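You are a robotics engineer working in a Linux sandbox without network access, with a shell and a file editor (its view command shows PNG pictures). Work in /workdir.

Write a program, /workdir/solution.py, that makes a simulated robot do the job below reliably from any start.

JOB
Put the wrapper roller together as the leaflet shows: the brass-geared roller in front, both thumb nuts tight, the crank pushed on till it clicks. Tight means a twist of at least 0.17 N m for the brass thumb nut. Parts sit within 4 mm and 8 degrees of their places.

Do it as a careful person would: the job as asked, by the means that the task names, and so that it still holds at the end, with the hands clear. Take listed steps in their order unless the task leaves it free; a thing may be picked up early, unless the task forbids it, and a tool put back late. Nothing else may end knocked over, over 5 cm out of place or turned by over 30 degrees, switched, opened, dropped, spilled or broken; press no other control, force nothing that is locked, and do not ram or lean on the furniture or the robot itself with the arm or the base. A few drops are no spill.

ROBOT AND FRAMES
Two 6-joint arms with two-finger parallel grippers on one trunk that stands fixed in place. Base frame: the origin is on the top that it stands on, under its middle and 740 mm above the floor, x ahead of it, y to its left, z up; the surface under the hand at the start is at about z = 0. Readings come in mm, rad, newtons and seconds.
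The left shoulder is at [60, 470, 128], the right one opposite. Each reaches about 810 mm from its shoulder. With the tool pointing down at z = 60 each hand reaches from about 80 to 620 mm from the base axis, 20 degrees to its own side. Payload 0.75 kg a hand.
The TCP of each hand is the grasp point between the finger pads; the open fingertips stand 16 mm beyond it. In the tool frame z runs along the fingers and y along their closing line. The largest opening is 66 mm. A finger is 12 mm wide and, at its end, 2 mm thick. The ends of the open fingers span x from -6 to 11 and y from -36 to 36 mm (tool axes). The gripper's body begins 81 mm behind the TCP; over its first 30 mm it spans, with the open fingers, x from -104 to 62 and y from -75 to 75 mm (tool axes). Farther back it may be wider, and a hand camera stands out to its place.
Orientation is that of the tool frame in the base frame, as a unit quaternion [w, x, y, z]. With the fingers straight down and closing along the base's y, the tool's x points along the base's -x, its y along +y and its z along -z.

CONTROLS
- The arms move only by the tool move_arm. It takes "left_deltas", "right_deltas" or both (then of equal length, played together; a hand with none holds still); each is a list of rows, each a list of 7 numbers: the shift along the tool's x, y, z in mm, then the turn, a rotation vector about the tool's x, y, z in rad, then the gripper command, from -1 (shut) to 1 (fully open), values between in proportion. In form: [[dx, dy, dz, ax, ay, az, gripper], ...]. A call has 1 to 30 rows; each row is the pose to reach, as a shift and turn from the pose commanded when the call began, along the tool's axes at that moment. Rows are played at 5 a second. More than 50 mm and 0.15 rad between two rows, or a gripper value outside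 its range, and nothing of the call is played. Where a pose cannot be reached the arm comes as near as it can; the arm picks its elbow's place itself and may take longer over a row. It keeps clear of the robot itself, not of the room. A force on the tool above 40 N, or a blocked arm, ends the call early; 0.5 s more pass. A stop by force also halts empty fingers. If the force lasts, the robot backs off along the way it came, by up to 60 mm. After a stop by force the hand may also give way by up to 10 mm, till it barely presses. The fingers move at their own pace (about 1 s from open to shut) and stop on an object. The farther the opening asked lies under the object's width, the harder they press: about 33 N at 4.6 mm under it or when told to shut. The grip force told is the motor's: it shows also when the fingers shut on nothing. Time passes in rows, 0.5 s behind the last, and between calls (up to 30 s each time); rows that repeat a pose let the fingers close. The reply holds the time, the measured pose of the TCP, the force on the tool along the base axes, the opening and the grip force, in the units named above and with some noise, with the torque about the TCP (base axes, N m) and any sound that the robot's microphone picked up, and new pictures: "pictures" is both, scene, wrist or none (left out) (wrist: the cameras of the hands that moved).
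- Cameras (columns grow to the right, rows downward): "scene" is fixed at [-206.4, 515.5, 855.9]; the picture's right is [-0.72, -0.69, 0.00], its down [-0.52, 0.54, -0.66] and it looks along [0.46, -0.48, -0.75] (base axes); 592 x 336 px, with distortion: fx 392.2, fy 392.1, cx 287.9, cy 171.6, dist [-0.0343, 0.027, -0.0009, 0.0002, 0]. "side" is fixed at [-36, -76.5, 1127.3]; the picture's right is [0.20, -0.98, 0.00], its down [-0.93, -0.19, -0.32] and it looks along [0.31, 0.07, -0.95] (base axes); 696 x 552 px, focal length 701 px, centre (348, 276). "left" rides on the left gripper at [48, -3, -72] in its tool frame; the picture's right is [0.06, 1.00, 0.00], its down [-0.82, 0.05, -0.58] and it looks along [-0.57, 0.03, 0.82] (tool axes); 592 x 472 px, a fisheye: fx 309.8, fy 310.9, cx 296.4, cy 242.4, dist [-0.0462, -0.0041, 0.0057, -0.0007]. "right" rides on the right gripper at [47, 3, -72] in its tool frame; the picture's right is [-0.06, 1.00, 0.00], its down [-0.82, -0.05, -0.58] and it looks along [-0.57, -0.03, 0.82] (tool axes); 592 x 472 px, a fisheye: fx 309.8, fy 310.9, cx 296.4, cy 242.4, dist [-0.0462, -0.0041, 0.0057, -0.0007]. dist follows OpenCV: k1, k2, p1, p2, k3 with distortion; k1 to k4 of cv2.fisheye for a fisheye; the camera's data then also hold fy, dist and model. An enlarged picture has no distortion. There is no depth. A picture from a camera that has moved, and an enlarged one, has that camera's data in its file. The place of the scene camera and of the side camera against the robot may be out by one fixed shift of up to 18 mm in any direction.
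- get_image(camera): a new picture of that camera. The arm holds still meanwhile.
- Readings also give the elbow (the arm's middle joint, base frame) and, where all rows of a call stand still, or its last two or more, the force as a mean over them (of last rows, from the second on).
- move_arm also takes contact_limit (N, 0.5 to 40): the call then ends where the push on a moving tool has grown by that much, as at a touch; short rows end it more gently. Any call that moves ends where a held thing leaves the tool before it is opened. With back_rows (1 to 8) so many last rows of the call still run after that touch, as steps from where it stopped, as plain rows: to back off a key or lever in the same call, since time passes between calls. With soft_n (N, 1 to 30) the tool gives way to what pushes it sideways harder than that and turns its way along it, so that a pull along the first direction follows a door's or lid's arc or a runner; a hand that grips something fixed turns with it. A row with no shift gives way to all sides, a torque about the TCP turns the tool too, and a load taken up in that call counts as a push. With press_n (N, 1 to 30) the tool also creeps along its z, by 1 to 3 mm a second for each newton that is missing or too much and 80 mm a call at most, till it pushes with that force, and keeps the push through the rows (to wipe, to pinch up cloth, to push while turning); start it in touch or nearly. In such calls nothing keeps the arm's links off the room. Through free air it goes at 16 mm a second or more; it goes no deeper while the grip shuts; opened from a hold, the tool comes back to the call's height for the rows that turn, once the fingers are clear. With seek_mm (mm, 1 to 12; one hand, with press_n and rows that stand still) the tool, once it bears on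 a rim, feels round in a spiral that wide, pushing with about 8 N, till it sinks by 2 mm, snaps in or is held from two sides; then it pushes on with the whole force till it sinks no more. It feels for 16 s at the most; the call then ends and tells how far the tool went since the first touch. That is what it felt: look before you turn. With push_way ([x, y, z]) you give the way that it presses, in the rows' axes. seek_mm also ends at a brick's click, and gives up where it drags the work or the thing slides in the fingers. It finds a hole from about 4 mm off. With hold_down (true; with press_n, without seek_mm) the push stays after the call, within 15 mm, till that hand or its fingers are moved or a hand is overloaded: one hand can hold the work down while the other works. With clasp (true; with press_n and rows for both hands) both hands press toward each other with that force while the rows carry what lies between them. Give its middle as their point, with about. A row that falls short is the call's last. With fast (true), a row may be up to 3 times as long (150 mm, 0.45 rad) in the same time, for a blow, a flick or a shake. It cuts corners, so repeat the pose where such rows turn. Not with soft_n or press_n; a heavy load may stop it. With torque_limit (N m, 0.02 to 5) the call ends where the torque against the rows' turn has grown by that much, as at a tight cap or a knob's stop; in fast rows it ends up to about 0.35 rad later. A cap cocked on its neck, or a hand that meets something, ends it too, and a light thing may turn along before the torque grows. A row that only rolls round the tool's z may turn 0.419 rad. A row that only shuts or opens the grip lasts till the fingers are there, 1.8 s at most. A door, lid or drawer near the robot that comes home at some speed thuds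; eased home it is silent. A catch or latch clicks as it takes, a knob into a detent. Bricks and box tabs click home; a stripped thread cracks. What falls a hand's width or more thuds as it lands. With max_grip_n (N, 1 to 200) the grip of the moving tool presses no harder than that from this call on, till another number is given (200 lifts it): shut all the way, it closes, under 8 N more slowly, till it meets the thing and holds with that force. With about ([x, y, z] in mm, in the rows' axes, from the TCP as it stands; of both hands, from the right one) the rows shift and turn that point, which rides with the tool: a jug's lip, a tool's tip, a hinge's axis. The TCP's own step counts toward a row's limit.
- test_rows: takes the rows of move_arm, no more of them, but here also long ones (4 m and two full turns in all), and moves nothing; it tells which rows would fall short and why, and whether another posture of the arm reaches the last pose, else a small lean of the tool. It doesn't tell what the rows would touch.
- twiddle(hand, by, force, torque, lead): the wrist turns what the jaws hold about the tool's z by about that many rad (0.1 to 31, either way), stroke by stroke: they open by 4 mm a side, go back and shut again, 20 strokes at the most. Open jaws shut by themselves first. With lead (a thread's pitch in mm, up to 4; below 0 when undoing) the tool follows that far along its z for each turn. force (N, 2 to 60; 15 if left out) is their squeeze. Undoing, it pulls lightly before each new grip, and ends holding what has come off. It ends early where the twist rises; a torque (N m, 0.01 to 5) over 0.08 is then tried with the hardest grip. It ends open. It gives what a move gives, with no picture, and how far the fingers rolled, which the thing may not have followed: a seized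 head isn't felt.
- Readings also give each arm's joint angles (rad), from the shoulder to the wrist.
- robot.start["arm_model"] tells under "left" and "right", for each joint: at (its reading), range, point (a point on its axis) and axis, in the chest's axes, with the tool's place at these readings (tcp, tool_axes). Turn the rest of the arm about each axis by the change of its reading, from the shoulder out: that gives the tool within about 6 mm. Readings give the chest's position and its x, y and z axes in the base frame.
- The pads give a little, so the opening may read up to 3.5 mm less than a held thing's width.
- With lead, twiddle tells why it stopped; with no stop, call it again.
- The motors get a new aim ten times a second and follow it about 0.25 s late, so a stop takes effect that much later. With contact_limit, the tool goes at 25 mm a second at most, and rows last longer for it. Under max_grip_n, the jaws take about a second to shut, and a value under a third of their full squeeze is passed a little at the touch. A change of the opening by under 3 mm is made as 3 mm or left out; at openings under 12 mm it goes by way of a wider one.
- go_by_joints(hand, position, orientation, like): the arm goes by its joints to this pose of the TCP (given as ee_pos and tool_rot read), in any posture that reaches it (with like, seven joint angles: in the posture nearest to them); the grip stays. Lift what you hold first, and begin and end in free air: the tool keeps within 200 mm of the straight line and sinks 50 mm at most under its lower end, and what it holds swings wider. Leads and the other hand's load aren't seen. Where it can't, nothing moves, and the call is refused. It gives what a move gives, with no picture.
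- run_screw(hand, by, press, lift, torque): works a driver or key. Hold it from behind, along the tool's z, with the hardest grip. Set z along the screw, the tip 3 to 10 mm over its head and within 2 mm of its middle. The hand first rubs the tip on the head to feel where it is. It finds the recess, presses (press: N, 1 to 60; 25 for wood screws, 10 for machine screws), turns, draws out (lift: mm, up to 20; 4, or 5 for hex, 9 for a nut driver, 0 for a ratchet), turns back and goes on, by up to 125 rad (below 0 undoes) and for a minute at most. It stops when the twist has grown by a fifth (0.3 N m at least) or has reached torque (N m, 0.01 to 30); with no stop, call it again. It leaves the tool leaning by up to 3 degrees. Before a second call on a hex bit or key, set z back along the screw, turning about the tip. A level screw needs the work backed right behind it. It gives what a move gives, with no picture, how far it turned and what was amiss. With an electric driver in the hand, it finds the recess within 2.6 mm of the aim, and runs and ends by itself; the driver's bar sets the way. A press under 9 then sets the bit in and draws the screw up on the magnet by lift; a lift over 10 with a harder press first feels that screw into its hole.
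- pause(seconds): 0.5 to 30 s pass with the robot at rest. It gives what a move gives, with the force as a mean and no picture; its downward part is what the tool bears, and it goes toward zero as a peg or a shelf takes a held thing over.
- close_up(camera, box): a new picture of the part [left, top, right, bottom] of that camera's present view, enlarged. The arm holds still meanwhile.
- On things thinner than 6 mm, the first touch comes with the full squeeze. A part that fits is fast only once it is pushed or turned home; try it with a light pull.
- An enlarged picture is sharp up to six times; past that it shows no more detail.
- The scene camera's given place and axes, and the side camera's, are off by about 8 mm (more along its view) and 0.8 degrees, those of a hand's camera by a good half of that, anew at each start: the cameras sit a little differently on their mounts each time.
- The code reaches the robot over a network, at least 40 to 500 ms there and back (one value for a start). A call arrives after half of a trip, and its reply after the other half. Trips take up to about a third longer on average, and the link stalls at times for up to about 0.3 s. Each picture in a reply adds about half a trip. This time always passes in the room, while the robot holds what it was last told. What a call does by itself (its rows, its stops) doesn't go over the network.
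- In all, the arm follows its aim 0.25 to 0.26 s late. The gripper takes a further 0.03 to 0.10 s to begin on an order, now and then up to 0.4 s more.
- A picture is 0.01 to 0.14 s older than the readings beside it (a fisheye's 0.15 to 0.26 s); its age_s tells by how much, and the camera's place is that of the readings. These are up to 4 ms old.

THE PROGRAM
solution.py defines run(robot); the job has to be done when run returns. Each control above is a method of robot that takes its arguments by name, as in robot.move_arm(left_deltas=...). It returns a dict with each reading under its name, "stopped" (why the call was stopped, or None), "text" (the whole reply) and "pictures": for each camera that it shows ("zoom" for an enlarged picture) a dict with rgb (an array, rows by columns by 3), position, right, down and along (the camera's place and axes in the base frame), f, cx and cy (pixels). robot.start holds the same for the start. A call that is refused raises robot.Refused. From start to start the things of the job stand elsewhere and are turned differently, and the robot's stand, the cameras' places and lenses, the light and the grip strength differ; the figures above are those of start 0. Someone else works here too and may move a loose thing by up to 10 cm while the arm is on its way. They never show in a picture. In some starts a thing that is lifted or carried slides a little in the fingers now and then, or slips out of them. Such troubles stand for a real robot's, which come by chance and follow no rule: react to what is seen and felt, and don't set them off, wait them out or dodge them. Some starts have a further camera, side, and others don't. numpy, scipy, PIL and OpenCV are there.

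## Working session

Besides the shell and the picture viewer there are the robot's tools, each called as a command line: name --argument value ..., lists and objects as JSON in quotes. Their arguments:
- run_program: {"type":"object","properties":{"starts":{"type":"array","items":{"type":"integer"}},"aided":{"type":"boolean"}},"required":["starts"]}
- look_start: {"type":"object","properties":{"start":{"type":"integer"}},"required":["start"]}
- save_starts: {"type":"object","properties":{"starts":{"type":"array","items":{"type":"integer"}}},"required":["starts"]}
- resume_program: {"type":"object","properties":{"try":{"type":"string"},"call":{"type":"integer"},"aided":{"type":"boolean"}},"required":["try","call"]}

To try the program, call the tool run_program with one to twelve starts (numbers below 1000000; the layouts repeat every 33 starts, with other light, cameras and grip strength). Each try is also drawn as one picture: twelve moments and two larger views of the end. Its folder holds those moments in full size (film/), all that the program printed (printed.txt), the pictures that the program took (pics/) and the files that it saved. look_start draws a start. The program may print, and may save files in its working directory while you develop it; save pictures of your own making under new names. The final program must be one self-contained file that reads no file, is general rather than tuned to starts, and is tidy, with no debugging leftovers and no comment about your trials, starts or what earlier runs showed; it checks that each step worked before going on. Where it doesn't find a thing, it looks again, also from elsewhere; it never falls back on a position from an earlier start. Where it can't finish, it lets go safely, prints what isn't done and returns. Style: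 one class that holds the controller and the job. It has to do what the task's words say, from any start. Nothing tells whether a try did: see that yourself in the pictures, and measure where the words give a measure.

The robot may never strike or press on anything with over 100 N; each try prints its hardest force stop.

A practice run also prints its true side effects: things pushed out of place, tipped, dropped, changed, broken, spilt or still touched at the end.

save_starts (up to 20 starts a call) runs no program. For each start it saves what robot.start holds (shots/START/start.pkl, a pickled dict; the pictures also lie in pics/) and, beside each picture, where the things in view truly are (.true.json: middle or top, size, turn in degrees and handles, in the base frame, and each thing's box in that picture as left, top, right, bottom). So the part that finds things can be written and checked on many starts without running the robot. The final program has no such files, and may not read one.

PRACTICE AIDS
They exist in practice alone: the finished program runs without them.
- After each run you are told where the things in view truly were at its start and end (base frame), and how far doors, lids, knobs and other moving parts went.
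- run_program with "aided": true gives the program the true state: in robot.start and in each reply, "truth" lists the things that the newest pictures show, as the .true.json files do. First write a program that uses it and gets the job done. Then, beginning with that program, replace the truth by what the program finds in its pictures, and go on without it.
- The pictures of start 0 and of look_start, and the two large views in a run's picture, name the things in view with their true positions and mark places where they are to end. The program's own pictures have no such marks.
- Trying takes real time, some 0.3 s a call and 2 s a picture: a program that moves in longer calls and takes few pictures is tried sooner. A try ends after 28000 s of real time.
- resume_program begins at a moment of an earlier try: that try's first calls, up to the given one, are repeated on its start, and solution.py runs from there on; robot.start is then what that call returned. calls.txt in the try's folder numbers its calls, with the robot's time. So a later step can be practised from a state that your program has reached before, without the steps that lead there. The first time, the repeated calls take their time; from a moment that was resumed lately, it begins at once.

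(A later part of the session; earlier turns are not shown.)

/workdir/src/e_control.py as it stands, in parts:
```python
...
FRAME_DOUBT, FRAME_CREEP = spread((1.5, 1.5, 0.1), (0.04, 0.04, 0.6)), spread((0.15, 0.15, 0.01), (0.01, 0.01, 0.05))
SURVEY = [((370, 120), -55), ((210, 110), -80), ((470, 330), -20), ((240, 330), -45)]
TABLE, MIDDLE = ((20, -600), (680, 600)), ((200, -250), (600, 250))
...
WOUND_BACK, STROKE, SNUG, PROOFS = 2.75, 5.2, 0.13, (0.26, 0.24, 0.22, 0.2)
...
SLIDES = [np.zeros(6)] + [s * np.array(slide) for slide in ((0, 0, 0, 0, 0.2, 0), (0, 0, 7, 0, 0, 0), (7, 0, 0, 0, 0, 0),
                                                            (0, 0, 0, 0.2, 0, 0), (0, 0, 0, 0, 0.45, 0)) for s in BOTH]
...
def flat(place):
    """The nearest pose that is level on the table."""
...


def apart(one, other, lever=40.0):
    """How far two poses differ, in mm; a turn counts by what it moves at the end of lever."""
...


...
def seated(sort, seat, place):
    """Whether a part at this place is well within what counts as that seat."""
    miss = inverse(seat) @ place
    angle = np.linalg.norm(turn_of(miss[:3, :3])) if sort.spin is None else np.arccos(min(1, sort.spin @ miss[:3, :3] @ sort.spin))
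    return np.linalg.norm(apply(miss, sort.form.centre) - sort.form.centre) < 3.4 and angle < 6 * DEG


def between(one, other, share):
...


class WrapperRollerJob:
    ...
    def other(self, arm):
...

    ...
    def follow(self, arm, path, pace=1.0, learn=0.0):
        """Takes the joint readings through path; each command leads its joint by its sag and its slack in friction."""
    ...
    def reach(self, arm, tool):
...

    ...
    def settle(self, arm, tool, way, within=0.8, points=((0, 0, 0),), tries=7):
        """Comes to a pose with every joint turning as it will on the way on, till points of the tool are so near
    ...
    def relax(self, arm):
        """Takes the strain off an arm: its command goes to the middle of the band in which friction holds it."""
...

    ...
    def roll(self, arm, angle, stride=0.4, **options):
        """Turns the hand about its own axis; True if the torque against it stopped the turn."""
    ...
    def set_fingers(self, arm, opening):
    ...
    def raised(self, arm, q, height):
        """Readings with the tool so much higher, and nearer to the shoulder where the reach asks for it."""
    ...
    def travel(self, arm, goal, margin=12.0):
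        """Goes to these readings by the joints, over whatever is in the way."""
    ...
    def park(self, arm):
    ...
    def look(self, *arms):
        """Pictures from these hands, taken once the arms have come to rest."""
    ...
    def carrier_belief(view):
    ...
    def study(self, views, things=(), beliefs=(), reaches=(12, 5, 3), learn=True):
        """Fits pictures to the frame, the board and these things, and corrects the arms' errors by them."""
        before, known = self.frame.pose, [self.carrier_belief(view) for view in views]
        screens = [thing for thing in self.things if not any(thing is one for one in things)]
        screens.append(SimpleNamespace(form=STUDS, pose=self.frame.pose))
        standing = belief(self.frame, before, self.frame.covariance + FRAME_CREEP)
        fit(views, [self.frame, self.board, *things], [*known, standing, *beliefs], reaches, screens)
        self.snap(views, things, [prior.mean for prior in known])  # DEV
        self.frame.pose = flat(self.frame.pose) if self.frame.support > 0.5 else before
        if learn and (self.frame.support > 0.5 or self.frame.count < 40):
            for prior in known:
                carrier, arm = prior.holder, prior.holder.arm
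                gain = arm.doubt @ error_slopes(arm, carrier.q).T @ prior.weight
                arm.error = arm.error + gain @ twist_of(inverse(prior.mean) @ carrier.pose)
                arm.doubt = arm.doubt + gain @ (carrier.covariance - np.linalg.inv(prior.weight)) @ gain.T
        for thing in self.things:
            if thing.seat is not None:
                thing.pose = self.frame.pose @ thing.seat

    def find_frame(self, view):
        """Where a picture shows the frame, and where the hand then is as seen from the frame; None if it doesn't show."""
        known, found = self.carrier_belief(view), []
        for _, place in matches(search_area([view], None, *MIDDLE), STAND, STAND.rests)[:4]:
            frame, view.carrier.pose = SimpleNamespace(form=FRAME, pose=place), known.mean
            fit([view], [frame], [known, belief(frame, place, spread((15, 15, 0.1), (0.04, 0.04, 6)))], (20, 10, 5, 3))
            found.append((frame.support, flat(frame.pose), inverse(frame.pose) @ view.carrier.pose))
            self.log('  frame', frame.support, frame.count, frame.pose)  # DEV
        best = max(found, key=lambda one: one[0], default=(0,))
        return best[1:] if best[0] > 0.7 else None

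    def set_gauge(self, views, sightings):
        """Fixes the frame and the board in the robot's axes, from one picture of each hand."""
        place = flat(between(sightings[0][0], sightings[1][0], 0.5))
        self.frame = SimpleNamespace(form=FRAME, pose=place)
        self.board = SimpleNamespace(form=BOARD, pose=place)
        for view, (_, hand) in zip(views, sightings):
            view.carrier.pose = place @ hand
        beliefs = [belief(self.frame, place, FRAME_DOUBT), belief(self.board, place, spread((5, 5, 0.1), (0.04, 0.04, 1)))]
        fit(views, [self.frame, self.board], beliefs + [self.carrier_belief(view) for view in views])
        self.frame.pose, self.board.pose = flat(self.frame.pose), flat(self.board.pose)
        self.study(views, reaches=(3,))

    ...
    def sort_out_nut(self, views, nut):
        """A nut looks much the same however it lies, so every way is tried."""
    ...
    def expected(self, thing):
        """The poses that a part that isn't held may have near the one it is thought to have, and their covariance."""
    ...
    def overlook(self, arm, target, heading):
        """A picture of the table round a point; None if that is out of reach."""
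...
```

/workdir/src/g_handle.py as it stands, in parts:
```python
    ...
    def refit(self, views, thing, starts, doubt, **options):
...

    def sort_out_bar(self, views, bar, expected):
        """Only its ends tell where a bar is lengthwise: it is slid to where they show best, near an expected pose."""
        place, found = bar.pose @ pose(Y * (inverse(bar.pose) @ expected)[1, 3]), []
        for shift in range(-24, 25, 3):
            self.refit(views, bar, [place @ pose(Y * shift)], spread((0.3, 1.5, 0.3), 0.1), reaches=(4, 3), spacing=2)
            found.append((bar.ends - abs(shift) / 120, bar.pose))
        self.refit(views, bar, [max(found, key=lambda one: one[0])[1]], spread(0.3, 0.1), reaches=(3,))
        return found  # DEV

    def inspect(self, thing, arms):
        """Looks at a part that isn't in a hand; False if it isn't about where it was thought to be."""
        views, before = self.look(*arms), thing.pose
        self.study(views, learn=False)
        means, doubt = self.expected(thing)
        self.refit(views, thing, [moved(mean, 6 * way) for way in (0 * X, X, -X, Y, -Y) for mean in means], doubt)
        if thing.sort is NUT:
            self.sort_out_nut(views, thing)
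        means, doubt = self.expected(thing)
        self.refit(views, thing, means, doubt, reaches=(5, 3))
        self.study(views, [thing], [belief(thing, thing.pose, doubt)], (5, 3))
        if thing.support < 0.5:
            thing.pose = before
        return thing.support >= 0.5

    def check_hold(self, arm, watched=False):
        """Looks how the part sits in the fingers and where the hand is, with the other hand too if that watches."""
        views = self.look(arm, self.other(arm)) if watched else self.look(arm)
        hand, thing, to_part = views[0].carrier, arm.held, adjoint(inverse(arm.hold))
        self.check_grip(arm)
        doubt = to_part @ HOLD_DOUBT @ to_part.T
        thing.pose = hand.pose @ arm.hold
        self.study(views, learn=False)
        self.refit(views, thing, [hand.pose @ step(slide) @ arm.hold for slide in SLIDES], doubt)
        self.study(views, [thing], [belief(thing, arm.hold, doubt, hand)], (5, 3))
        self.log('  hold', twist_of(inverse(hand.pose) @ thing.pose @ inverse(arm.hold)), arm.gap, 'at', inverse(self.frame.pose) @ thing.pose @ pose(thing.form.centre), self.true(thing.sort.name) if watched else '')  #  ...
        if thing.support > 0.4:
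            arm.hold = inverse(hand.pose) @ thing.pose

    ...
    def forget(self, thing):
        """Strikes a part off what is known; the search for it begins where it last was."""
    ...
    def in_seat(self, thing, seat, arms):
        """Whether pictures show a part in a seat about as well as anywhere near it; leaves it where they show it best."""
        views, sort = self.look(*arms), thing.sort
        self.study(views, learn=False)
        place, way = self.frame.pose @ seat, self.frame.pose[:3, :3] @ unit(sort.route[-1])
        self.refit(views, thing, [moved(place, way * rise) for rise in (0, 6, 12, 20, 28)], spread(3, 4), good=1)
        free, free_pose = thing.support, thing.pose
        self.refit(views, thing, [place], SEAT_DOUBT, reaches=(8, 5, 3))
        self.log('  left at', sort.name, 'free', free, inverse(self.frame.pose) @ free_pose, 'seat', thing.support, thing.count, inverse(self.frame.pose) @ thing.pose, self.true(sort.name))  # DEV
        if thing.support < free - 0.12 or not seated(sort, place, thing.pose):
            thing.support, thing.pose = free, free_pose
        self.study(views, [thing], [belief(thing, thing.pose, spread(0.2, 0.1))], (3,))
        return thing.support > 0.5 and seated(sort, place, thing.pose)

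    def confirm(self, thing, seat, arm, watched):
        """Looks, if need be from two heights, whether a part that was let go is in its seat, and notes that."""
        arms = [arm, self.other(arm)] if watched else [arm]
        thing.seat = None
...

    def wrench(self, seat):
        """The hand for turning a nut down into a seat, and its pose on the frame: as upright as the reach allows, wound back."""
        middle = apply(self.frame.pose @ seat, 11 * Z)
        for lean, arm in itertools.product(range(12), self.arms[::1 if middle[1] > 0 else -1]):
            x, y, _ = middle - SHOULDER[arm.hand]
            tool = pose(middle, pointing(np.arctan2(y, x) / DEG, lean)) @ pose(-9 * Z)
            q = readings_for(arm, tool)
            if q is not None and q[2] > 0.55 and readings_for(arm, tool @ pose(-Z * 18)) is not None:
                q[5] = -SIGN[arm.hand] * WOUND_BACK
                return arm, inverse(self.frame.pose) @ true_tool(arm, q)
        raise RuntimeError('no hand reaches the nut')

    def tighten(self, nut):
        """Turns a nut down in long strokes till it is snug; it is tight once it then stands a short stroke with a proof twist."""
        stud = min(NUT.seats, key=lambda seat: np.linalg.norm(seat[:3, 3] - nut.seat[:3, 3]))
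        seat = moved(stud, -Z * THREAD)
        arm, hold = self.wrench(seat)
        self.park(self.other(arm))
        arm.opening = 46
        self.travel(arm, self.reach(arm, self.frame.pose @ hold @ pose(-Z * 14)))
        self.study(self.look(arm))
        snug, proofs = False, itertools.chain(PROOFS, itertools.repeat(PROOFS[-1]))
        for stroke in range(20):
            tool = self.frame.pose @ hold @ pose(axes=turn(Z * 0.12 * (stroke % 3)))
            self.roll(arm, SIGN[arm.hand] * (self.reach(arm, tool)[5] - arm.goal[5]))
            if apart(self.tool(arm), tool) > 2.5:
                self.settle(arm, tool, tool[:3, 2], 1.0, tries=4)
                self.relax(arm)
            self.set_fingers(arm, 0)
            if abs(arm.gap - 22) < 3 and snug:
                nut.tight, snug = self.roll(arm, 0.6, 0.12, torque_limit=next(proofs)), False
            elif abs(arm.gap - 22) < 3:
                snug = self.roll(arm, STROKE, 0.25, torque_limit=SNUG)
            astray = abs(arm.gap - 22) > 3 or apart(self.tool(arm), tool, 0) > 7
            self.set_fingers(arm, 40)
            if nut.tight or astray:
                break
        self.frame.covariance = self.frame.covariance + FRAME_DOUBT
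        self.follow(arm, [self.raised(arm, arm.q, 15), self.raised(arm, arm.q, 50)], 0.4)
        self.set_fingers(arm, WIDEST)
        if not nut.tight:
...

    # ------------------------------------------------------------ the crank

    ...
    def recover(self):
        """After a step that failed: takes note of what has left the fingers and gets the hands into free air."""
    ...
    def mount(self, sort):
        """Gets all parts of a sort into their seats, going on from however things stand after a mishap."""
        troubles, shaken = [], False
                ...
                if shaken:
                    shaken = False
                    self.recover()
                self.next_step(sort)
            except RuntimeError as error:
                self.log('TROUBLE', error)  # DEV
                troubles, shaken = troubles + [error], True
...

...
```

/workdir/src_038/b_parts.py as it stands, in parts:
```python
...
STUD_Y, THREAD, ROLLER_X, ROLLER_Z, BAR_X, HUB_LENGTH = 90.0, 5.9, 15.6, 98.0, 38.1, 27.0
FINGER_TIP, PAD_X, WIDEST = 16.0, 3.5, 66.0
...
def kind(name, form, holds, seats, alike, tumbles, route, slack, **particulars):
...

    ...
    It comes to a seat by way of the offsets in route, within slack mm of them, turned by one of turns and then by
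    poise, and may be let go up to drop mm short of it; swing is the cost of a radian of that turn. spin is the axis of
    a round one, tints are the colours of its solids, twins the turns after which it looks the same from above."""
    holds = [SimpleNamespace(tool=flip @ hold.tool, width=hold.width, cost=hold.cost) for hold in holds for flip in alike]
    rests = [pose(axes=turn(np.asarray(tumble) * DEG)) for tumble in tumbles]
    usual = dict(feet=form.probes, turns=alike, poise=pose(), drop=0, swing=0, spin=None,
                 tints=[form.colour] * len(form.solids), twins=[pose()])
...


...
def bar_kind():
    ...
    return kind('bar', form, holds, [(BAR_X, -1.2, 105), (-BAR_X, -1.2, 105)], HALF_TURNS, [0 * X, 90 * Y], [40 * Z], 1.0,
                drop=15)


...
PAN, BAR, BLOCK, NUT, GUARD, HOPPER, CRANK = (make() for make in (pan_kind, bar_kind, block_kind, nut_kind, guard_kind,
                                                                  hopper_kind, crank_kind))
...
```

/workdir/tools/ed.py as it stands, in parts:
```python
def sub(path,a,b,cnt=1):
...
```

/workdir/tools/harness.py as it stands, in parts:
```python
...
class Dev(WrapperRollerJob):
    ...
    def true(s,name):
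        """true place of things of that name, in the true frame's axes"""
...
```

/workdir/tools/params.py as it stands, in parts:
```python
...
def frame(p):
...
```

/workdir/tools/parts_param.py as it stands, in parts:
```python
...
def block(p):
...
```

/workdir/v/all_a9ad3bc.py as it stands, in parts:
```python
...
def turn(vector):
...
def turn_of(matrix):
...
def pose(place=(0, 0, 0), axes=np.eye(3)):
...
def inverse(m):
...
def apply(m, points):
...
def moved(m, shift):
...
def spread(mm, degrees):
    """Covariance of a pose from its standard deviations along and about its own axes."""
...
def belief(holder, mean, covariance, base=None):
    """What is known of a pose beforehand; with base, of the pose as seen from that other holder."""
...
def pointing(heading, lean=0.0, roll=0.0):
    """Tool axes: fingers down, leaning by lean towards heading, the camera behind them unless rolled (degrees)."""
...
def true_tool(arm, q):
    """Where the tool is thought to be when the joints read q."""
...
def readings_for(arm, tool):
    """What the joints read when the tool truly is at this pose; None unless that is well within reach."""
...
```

```bash
cd /workdir && cat > /tmp/e.py <<'E'
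import sys,re; sys.path.insert(0,'tools')
from ed import *
g='src/g_handle.py'; c='src/e_control.py'; b='src/b_parts.py'
s=open(g).read(); s=re.sub(r"            if hasattr\(self, 'dbg'\).*\n",'',s); open(g,'w').write(s)
sub(g,'''    def sort_out_bar(self, views, bar, expected):
        """Only its ends tell where a bar is lengthwise: it is slid to where they show best, near an expected pose."""''',
'''    def sort_out_bar(self, views, bar, expected, span=120):
        """Only its ends tell where a bar is lengthwise: it is slid to where they show best, near an expected pose."""''')
sub(g,"abs(shift) / 120, bar.pose","abs(shift) / span, bar.pose")
sub(g,'''spread(0.3, 0.1), reaches=(3,))
        return found  # DEV''','''spread(0.3, 0.1), reaches=(3,), spacing=2)
        self.log('  ends', bar.ends, (inverse(expected) @ bar.pose)[1, 3])  # DEV
        return found  # DEV''')
sub(g,'''            self.sort_out_nut(views, thing)
        means, doubt = self.expected(thing)
        self.refit(views, thing, means, doubt, reaches=(5, 3))''','''            self.sort_out_nut(views, thing)
        if thing.sort is BAR:
            self.sort_out_bar(views, thing, before)
        means, doubt = self.expected(thing)
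        self.refit(views, thing, means, doubt, reaches=(5, 3))''')
sub(g,'''for slide in SLIDES], doubt)
''','''for slide in SLIDES], doubt)
        if thing.sort is BAR:
            self.sort_out_bar(views, thing, hand.pose @ arm.hold)
''')
sub(g,'''            thing.support, thing.pose = free, free_pose
        self.study(views, [thing], [belief(thing, thing.pose, spread(0.2, 0.1))], (3,))
        return thing.support > 0.5 and seated(sort, place, thing.pose)
''','''            thing.support, thing.pose = free, free_pose
        if sort is BAR:
            self.sort_out_bar(views, thing, place, 400)
        sure = sort is not BAR or thing.ends > 0.35
        self.study(views, [thing], [belief(thing, thing.pose, spread(0.2, 0.1))], (3,))
        return sure and thing.support > 0.5 and seated(sort, place, thing.pose)
''')
# seats
sub(c,'''    """Whether a part at this place is well within what counts as that seat."""
    miss = inverse(seat) @ place
    angle = np.linalg.norm(turn_of(miss[:3, :3])) if sort.spin is None else np.arccos(min(1, sort.spin @ miss[:3, :3] @ sort.spin))
    return np.linalg.norm(apply(miss, sort.form.centre) - sort.form.centre) < 3.4 and angle < 6 * DEG
''','''    """Whether a part at this place is well within what counts as that seat; a nut may be anywhere on its thread."""
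    miss = inverse(seat) @ place
    axes, shift = miss[:3, :3], apply(miss, sort.form.centre) - sort.form.centre
    angle = np.linalg.norm(turn_of(axes)) if sort.spin is None else np.arccos(min(1, sort.spin @ axes @ sort.spin))
    if sort is NUT:
        return np.linalg.norm(shift - Z * np.clip(shift[2], -THREAD, 0)) < sort.leeway and angle < 14 * DEG
    return np.linalg.norm(shift) < sort.leeway and angle < 6 * DEG
''')
sub(b,"usual = dict(feet=form.probes, turns=alike, poise=pose(), drop=0, swing=0, spin=None,","usual = dict(feet=form.probes, turns=alike, poise=pose(), drop=0, swing=0, leeway=3.4, spin=None,")
sub(b,"                drop=15)","                drop=15, leeway=2.5)")
sub(b,'''    poise, and may be let go up to drop mm short of it; swing is the cost of a radian of that turn. spin is the axis of
    a round one, tints are the colours of its solids, twins the turns after which it looks the same from above."""''',
'''    poise, and may be let go up to drop mm short of it; swing is the cost of a radian of that turn. It counts as seated
    within leeway mm. spin is the axis of a round one, tints are the colours of its solids, twins the turns after which
    it looks the same from above."""''')
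between(g,'    def wrench(self, seat):','    # ------------------------------------------------------------ the crank','''    def wrench(self, seat):
        """The hand for turning a nut in a seat, and its pose on the frame: as upright as the reach allows, wound back.

        The fingertips stay well above the block, on which they would catch."""
        middle = apply(self.frame.pose @ seat, 14.5 * Z)
        for lean, arm in itertools.product(range(12), self.arms[::1 if middle[1] > 0 else -1]):
            x, y, _ = middle - SHOULDER[arm.hand]
            tool = pose(middle, pointing(np.arctan2(y, x) / DEG, lean)) @ pose(-9 * Z)
            q = readings_for(arm, tool)
            if q is not None and q[2] > 0.55 and readings_for(arm, tool @ pose(-Z * 15)) is not None:
                q[5] = -SIGN[arm.hand] * WOUND_BACK
                return arm, inverse(self.frame.pose) @ true_tool(arm, q)
        raise RuntimeError('no hand reaches the nut')

    def wind_down(self, arm, hold, rise):
        """Turns a nut that stands so far above its seat in long strokes till it is snug; True once it then stands a short
        stroke with a proof twist."""
        snug, proofs = False, itertools.chain(PROOFS, itertools.repeat(PROOFS[-1]))
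        for stroke in range(20):
            tool = moved(self.frame.pose @ hold, Z * max(0.6 * (rise - stroke), 0)) @ pose(axes=turn(Z * 0.12 * (stroke % 3)))
            self.roll(arm, SIGN[arm.hand] * (self.reach(arm, tool)[5] - arm.goal[5]))
            if stroke and apart(self.tool(arm), tool, 0) > 8:
                return False
            if apart(self.tool(arm), tool) > 2.8:
                self.settle(arm, tool, tool[:3, 2], 1.0, tries=4)
                self.relax(arm)
            self.set_fingers(arm, 0)
            gripped, tight = abs(arm.gap - 22) < 3, False
            if gripped and snug:
                tight, snug = self.roll(arm, 0.6, 0.12, torque_limit=next(proofs)), False
            elif gripped:
                snug = self.roll(arm, STROKE, 0.25, torque_limit=SNUG)
            gripped = abs(arm.gap - 22) < 3 and apart(self.tool(arm), tool, 0) < 8
            self.set_fingers(arm, 38)
            if tight or not gripped:
                return tight
        return False

    def watch_nut(self, nut, seat, arm):
        """Looks how far above a seat a nut stands on its stud; None if the picture doesn't show it there."""
        views, place = self.look(arm), self.frame.pose @ seat
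        self.study(views, learn=False)
        starts = [moved(place, Z * rise + shift) for shift in (0 * X, 2 * X, -2 * X, 2 * Y, -2 * Y) for rise in (0, THREAD)]
        self.refit(views, nut, starts, spread((1.5, 1.5, 1), (3, 3, 1)), good=1, reaches=(8, 5, 3))
        x, y, z = apply(inverse(place) @ nut.pose, 18 * Z) - 18 * Z
        self.log('  nut', nut.support, x, y, z, self.true('nut'))  # DEV
        return float(np.clip(z, 0, THREAD)) if nut.support > 0.45 and np.hypot(x, y) < 5 else None

    def tighten(self, nut):
        """Turns a nut down till it stands the proof twist, and looks whether it is down on the block."""
        stud = min(NUT.seats, key=lambda seat: np.linalg.norm(seat[:3, 3] - nut.seat[:3, 3]))
        seat = moved(stud, -Z * THREAD)
        arm, hold = self.wrench(seat)
        self.park(self.other(arm))
        arm.opening = 46
        self.travel(arm, self.reach(arm, self.frame.pose @ hold @ pose(-Z * 15)))
        self.study(self.look(arm))
        proved = self.wind_down(arm, hold, nut.seat[2, 3] - seat[2, 3])
        self.frame.covariance = self.frame.covariance + FRAME_DOUBT
        self.follow(arm, [self.raised(arm, arm.q, 15), self.raised(arm, arm.q, 50)], 0.4)
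        self.set_fingers(arm, WIDEST)
        rise = self.watch_nut(nut, seat, arm)
        if rise is None or proved and rise > 2.5:
            self.follow(arm, [self.raised(arm, arm.q, 40)], 0.6)
            rise = self.watch_nut(nut, seat, arm)
        if rise is None:
            self.forget(nut)
            raise RuntimeError('a nut is not on its stud')
        nut.seat, nut.tight = moved(seat, Z * rise), proved and rise <= 2.5
        nut.pose = self.frame.pose @ nut.seat
        if not nut.tight:
            raise RuntimeError('a nut did not get tight')

''')
# frame re-find
sub(c,'''    def set_gauge(self, views, sightings):''','''    def check_frame(self):
        """Looks from above whether the frame has been pushed out of its place, and follows it."""
        before, middle = self.frame.pose, self.frame.pose[:3, 3]
        arm = self.arms[int(middle[1] < 0)]
        view = self.overlook(arm, middle - 45 * X + SIGN[arm.hand] * -90 * Y, SIGN[arm.hand] * 55)
        if view is None:
            return
        known, found = self.carrier_belief(view), []
        screens = [thing for thing in self.things if thing.seat is None]
        for shift, angle in [(0 * X, 0), *itertools.product((15 * X, -15 * X, 15 * Y, -15 * Y), (7, -7))]:
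            self.frame.pose, view.carrier.pose = before @ pose(shift, turn(Z * angle * DEG)), known.mean
            fit([view], [self.frame], [known, belief(self.frame, self.frame.pose, FRAME_LOST)], (20, 10, 5, 3), screens)
            found.append((self.frame.support + 0.1 * (not found), flat(self.frame.pose)))
        support, place = max(found, key=lambda one: one[0])
        self.log('  frame check', support, inverse(before) @ place)  # DEV
        self.frame.pose, view.carrier.pose = place if support > 0.5 and apart(place, before, 100) > 4 else before, known.mean
        self.frame.covariance = FRAME_DOUBT
        self.study([view])

    def set_gauge(self, views, sightings):''')
sub(c,"belief(frame, place, spread((15, 15, 0.1), (0.04, 0.04, 6)))","belief(frame, place, FRAME_LOST)")
sub(c,"SURVEY = [","FRAME_LOST = spread((15, 15, 0.1), (0.04, 0.04, 6))\nSURVEY = [")
sub(g,'''                    shaken = False
                    self.recover()
''','''                    shaken = False
                    self.recover()
                    if not any(arm.held for arm in self.arms):
                        self.check_frame()
''')
E
python3 /tmp/e.py; grep -n "def between" -A6 tools/ed.py; grep -n "    def wrench" -B3 src/g_handle.py; grep -n "the crank$" -B4 -A3 src/g_handle.py; python3 tools/build.py /tmp/s.py && python3 -c "import sys; sys.path.insert(0,'/tmp'); import s"
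```

```text
6:def between(path,a,b,new):
7-    path='/workdir/src/'+path if '/' not in path else path
8-    s=open(path).read(); i=s.index(a); j=s.index(b,i+1) if b else len(s)
9-    open(path,'w').write(s[:i]+new+s[j:])
292-
293-    # ------------------------------------------------------------ the nuts
294-
295:    def wrench(self, seat):
364-        nut.pose = self.frame.pose @ nut.seat
365-        if not nut.tight:
366-            raise RuntimeError('a nut did not get tight')
367-
368:    # ------------------------------------------------------------ the crank
369-
370-    def pusher(self, hub, gap):
371-        """The tool's pose with the fingertips square on to the end of the crank's hub, so far from it."""
```

```bash
cd /workdir && cat > /tmp/e.py <<'E'
import sys,re; sys.path.insert(0,'tools')
from ed import *
g='src/g_handle.py'; c='src/e_control.py'
between(c,"        before, middle = self.frame.pose, self.frame.pose[:3, 3]","    def set_gauge",'''        before, (x, y, _) = self.frame.pose, self.frame.pose[:3, 3]
        arm = self.arms[int(y < 0)]
        view = self.overlook(arm, (x - 45, y - SIGN[arm.hand] * 90), SIGN[arm.hand] * 55)
        if view is None:
            return
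        known, found = self.carrier_belief(view), []
        for shift, angle in [(0 * X, 0), *itertools.product((15 * X, -15 * X, 15 * Y, -15 * Y), (7, -7))]:
            view.carrier.pose = known.mean
            self.place_frame(before @ pose(shift, turn(Z * angle * DEG)))
            fit([view], [self.frame], [known, belief(self.frame, self.frame.pose, FRAME_LOST)], (20, 10, 5, 3), self.things)
            found.append((self.frame.support + 0.1 * (not found), self.frame.pose))
        support, place = max(found, key=lambda one: one[0])
        self.log('  frame check', support, inverse(before) @ place)  # DEV
        view.carrier.pose, self.frame.covariance = known.mean, FRAME_DOUBT
        self.place_frame(place if support > 0.5 and apart(place, before, 100) > 4 else before)
        self.study([view])

''')
sub(c,'''        self.frame.pose = flat(self.frame.pose) if self.frame.support > 0.5 else before
''','''        self.place_frame(self.frame.pose if self.frame.support > 0.5 else before)
''')
sub(c,'''@ gain.T
        for thing in self.things:
            if thing.seat is not None:
                thing.pose = self.frame.pose @ thing.seat
''','''@ gain.T

    def place_frame(self, place):
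        """Notes where the frame stands, with all that is seated in it."""
        self.frame.pose = flat(place)
        for thing in self.things:
            if thing.seat is not None:
                thing.pose = self.frame.pose @ thing.seat
''')
sub(g,'''        if rise is None:
            self.forget(nut)
            raise RuntimeError('a nut is not on its stud')
        nut.seat, nut.tight = moved(seat, Z * rise), proved and rise <= 2.5
''','''        if rise is None and not proved:
            self.forget(nut)
            raise RuntimeError('a nut is not on its stud')
        nut.seat, nut.tight = moved(seat, Z * (rise or 0)), proved and (rise or 0) <= 2.5
''')
E
python3 /tmp/e.py; python3 tools/build.py /tmp/s.py && python3 -c "import sys; sys.path.insert(0,'/tmp'); import s"; ls runs/041_start142/mark* | tail -11 | tr '\n' ' '
```

```text
runs/041_start142/mark_0449.pkl runs/041_start142/mark_0457.pkl runs/041_start142/mark_0494.pkl runs/041_start142/mark_0558.pkl runs/041_start142/mark_0571.pkl runs/041_start142/mark_0584.pkl runs/041_start142/mark_0597.pkl runs/041_start142/mark_0610.pkl runs/041_start142/mark_0623.pkl runs/041_start142/mark_0636.pkl runs/041_start142/mark_0649.pkl 
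```

resume_program --try "041_start142" --call 584 --aided true

```text
start 142: the program ran to its end; ended at 1454 s after 257 calls; force stops 0; side effects: none; picture: runs/042_start142/film.png
truly, at the start (base frame, mm): steel flour pan middle [285.0, 293.0, 18.0], turned 12.0 degrees; white wiper bar middle [515.0, -340.0, 23.0], turned -90.0 degrees; drive roller middle [490.0, 231.0, 25.0], turned 0.0 degrees; blue bearing block middle [286.0, 137.0, 23.0], turned 173.0 degrees; white wiper bar middle [470.0, -340.0, 23.0], turned -90.0 degrees; idler roller middle [420.0, 242.0, 25.0], turned 0.0 degrees; blue bearing block middle [167.0, -129.0, 15.0], turned -89.0 degrees; yellow hopper middle [248.0, -367.0, 26.0], turned -81.0 degrees; grey gear guard middle [375.0, -245.0, 58.0], turned -90.0 degrees; brass thumb nut middle [291.0, -143.0, 17.0], turned -49.0 degrees; brass thumb nut middle [296.0, -226.0, 17.0], turned -23.0 degrees; crank middle [400.0, -367.0, 19.0], turned 0.0 degrees; red roller frame middle [415.0, -36.0, 77.0], turned -90.0 degrees; green drying board middle [385.0, -50.0, 11.0], turned -90.0 degrees; wrapper roller leaflet middle [637.0, -50.0, 133.0], turned -90.0 degrees
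truly, at the end (base frame, mm): steel flour pan middle [435.0, -56.0, 31.0], turned -99.0 degrees; white wiper bar middle [398.0, -52.0, 105.0], turned -99.0 degrees; drive roller middle [420.0, -57.0, 98.0], turned -9.0 degrees; blue bearing block middle [450.0, 32.0, 118.0], turned 81.0 degrees; white wiper bar middle [472.0, -65.0, 105.0], turned 81.0 degrees; idler roller middle [452.0, -53.0, 98.0], turned 171.0 degrees; blue bearing block middle [421.0, -146.0, 118.0], turned 81.0 degrees; yellow hopper middle [436.0, -58.0, 134.0], turned 80.0 degrees; grey gear guard middle [453.0, 56.0, 71.0], turned -99.0 degrees; brass thumb nut middle [421.0, -146.0, 142.0], turned -7.0 degrees; brass thumb nut middle [450.0, 32.0, 142.0], turned 35.0 degrees; crank middle [397.0, -197.0, 70.0], turned 134.0 degrees; delivery label middle [295.0, -700.0, 75.0], turned -90.0 degrees; label feeder middle [321.0, -700.0, 38.0], turned -90.0 degrees; prawn dumpling pack middle [125.0, -715.0, 20.0], turned -87.0 degrees; chicken dumpling pack middle [25.0, -715.0, 20.0], turned -87.0 degrees
[]
calls 841 pics 35 real 443 cpu 20
```

```bash
cd /workdir && cp -r src src_042; grep -E "frame check|  nut|TROUBLE|roll" runs/042_start142/log.txt | cut -c1-150 | head -20
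```

```text
 588 1033     roll 0.00 [10.94 97.29 163.28] 2.75 46.10 -0.05 
 599 1049   nut 0.45 -1.63 -2.13 5.54 T[-1, -90, 142] yaw -7 tilt 0 T[0, 90, 143] yaw -74 tilt 0 frame [438.0, -44.0] -99
 599 1049 TROUBLE a nut did not get tight
 604 1061   frame check 0.74 [21.0 -9.4 0.0 0.0 -0.0 -9.1]
 610 1075     roll 0.00 [-7.53 82.72 164.49] 2.75 46.10 -0.10 
 617 1089     roll 5.20 [2.18 95.26 154.68] -1.67 22.90 -0.31 stopped in row 20 (left hand): the torque grew by the amount
 620 1094     roll -4.30 [-0.46 93.97 154.00] 2.63 38.60 -0.06 
 626 1102     roll 0.60 [-1.10 88.45 159.46] 2.56 22.30 -0.24 stopped in row 3 (left hand): the torque grew by the amount 
 632 1110   nut 0.90 -0.19 0.80 0.05 T[-1, -89, 142] yaw -7 tilt 0 T[0, 90, 142] yaw 35 tilt 0 frame [438.0, -44.0] -99
```

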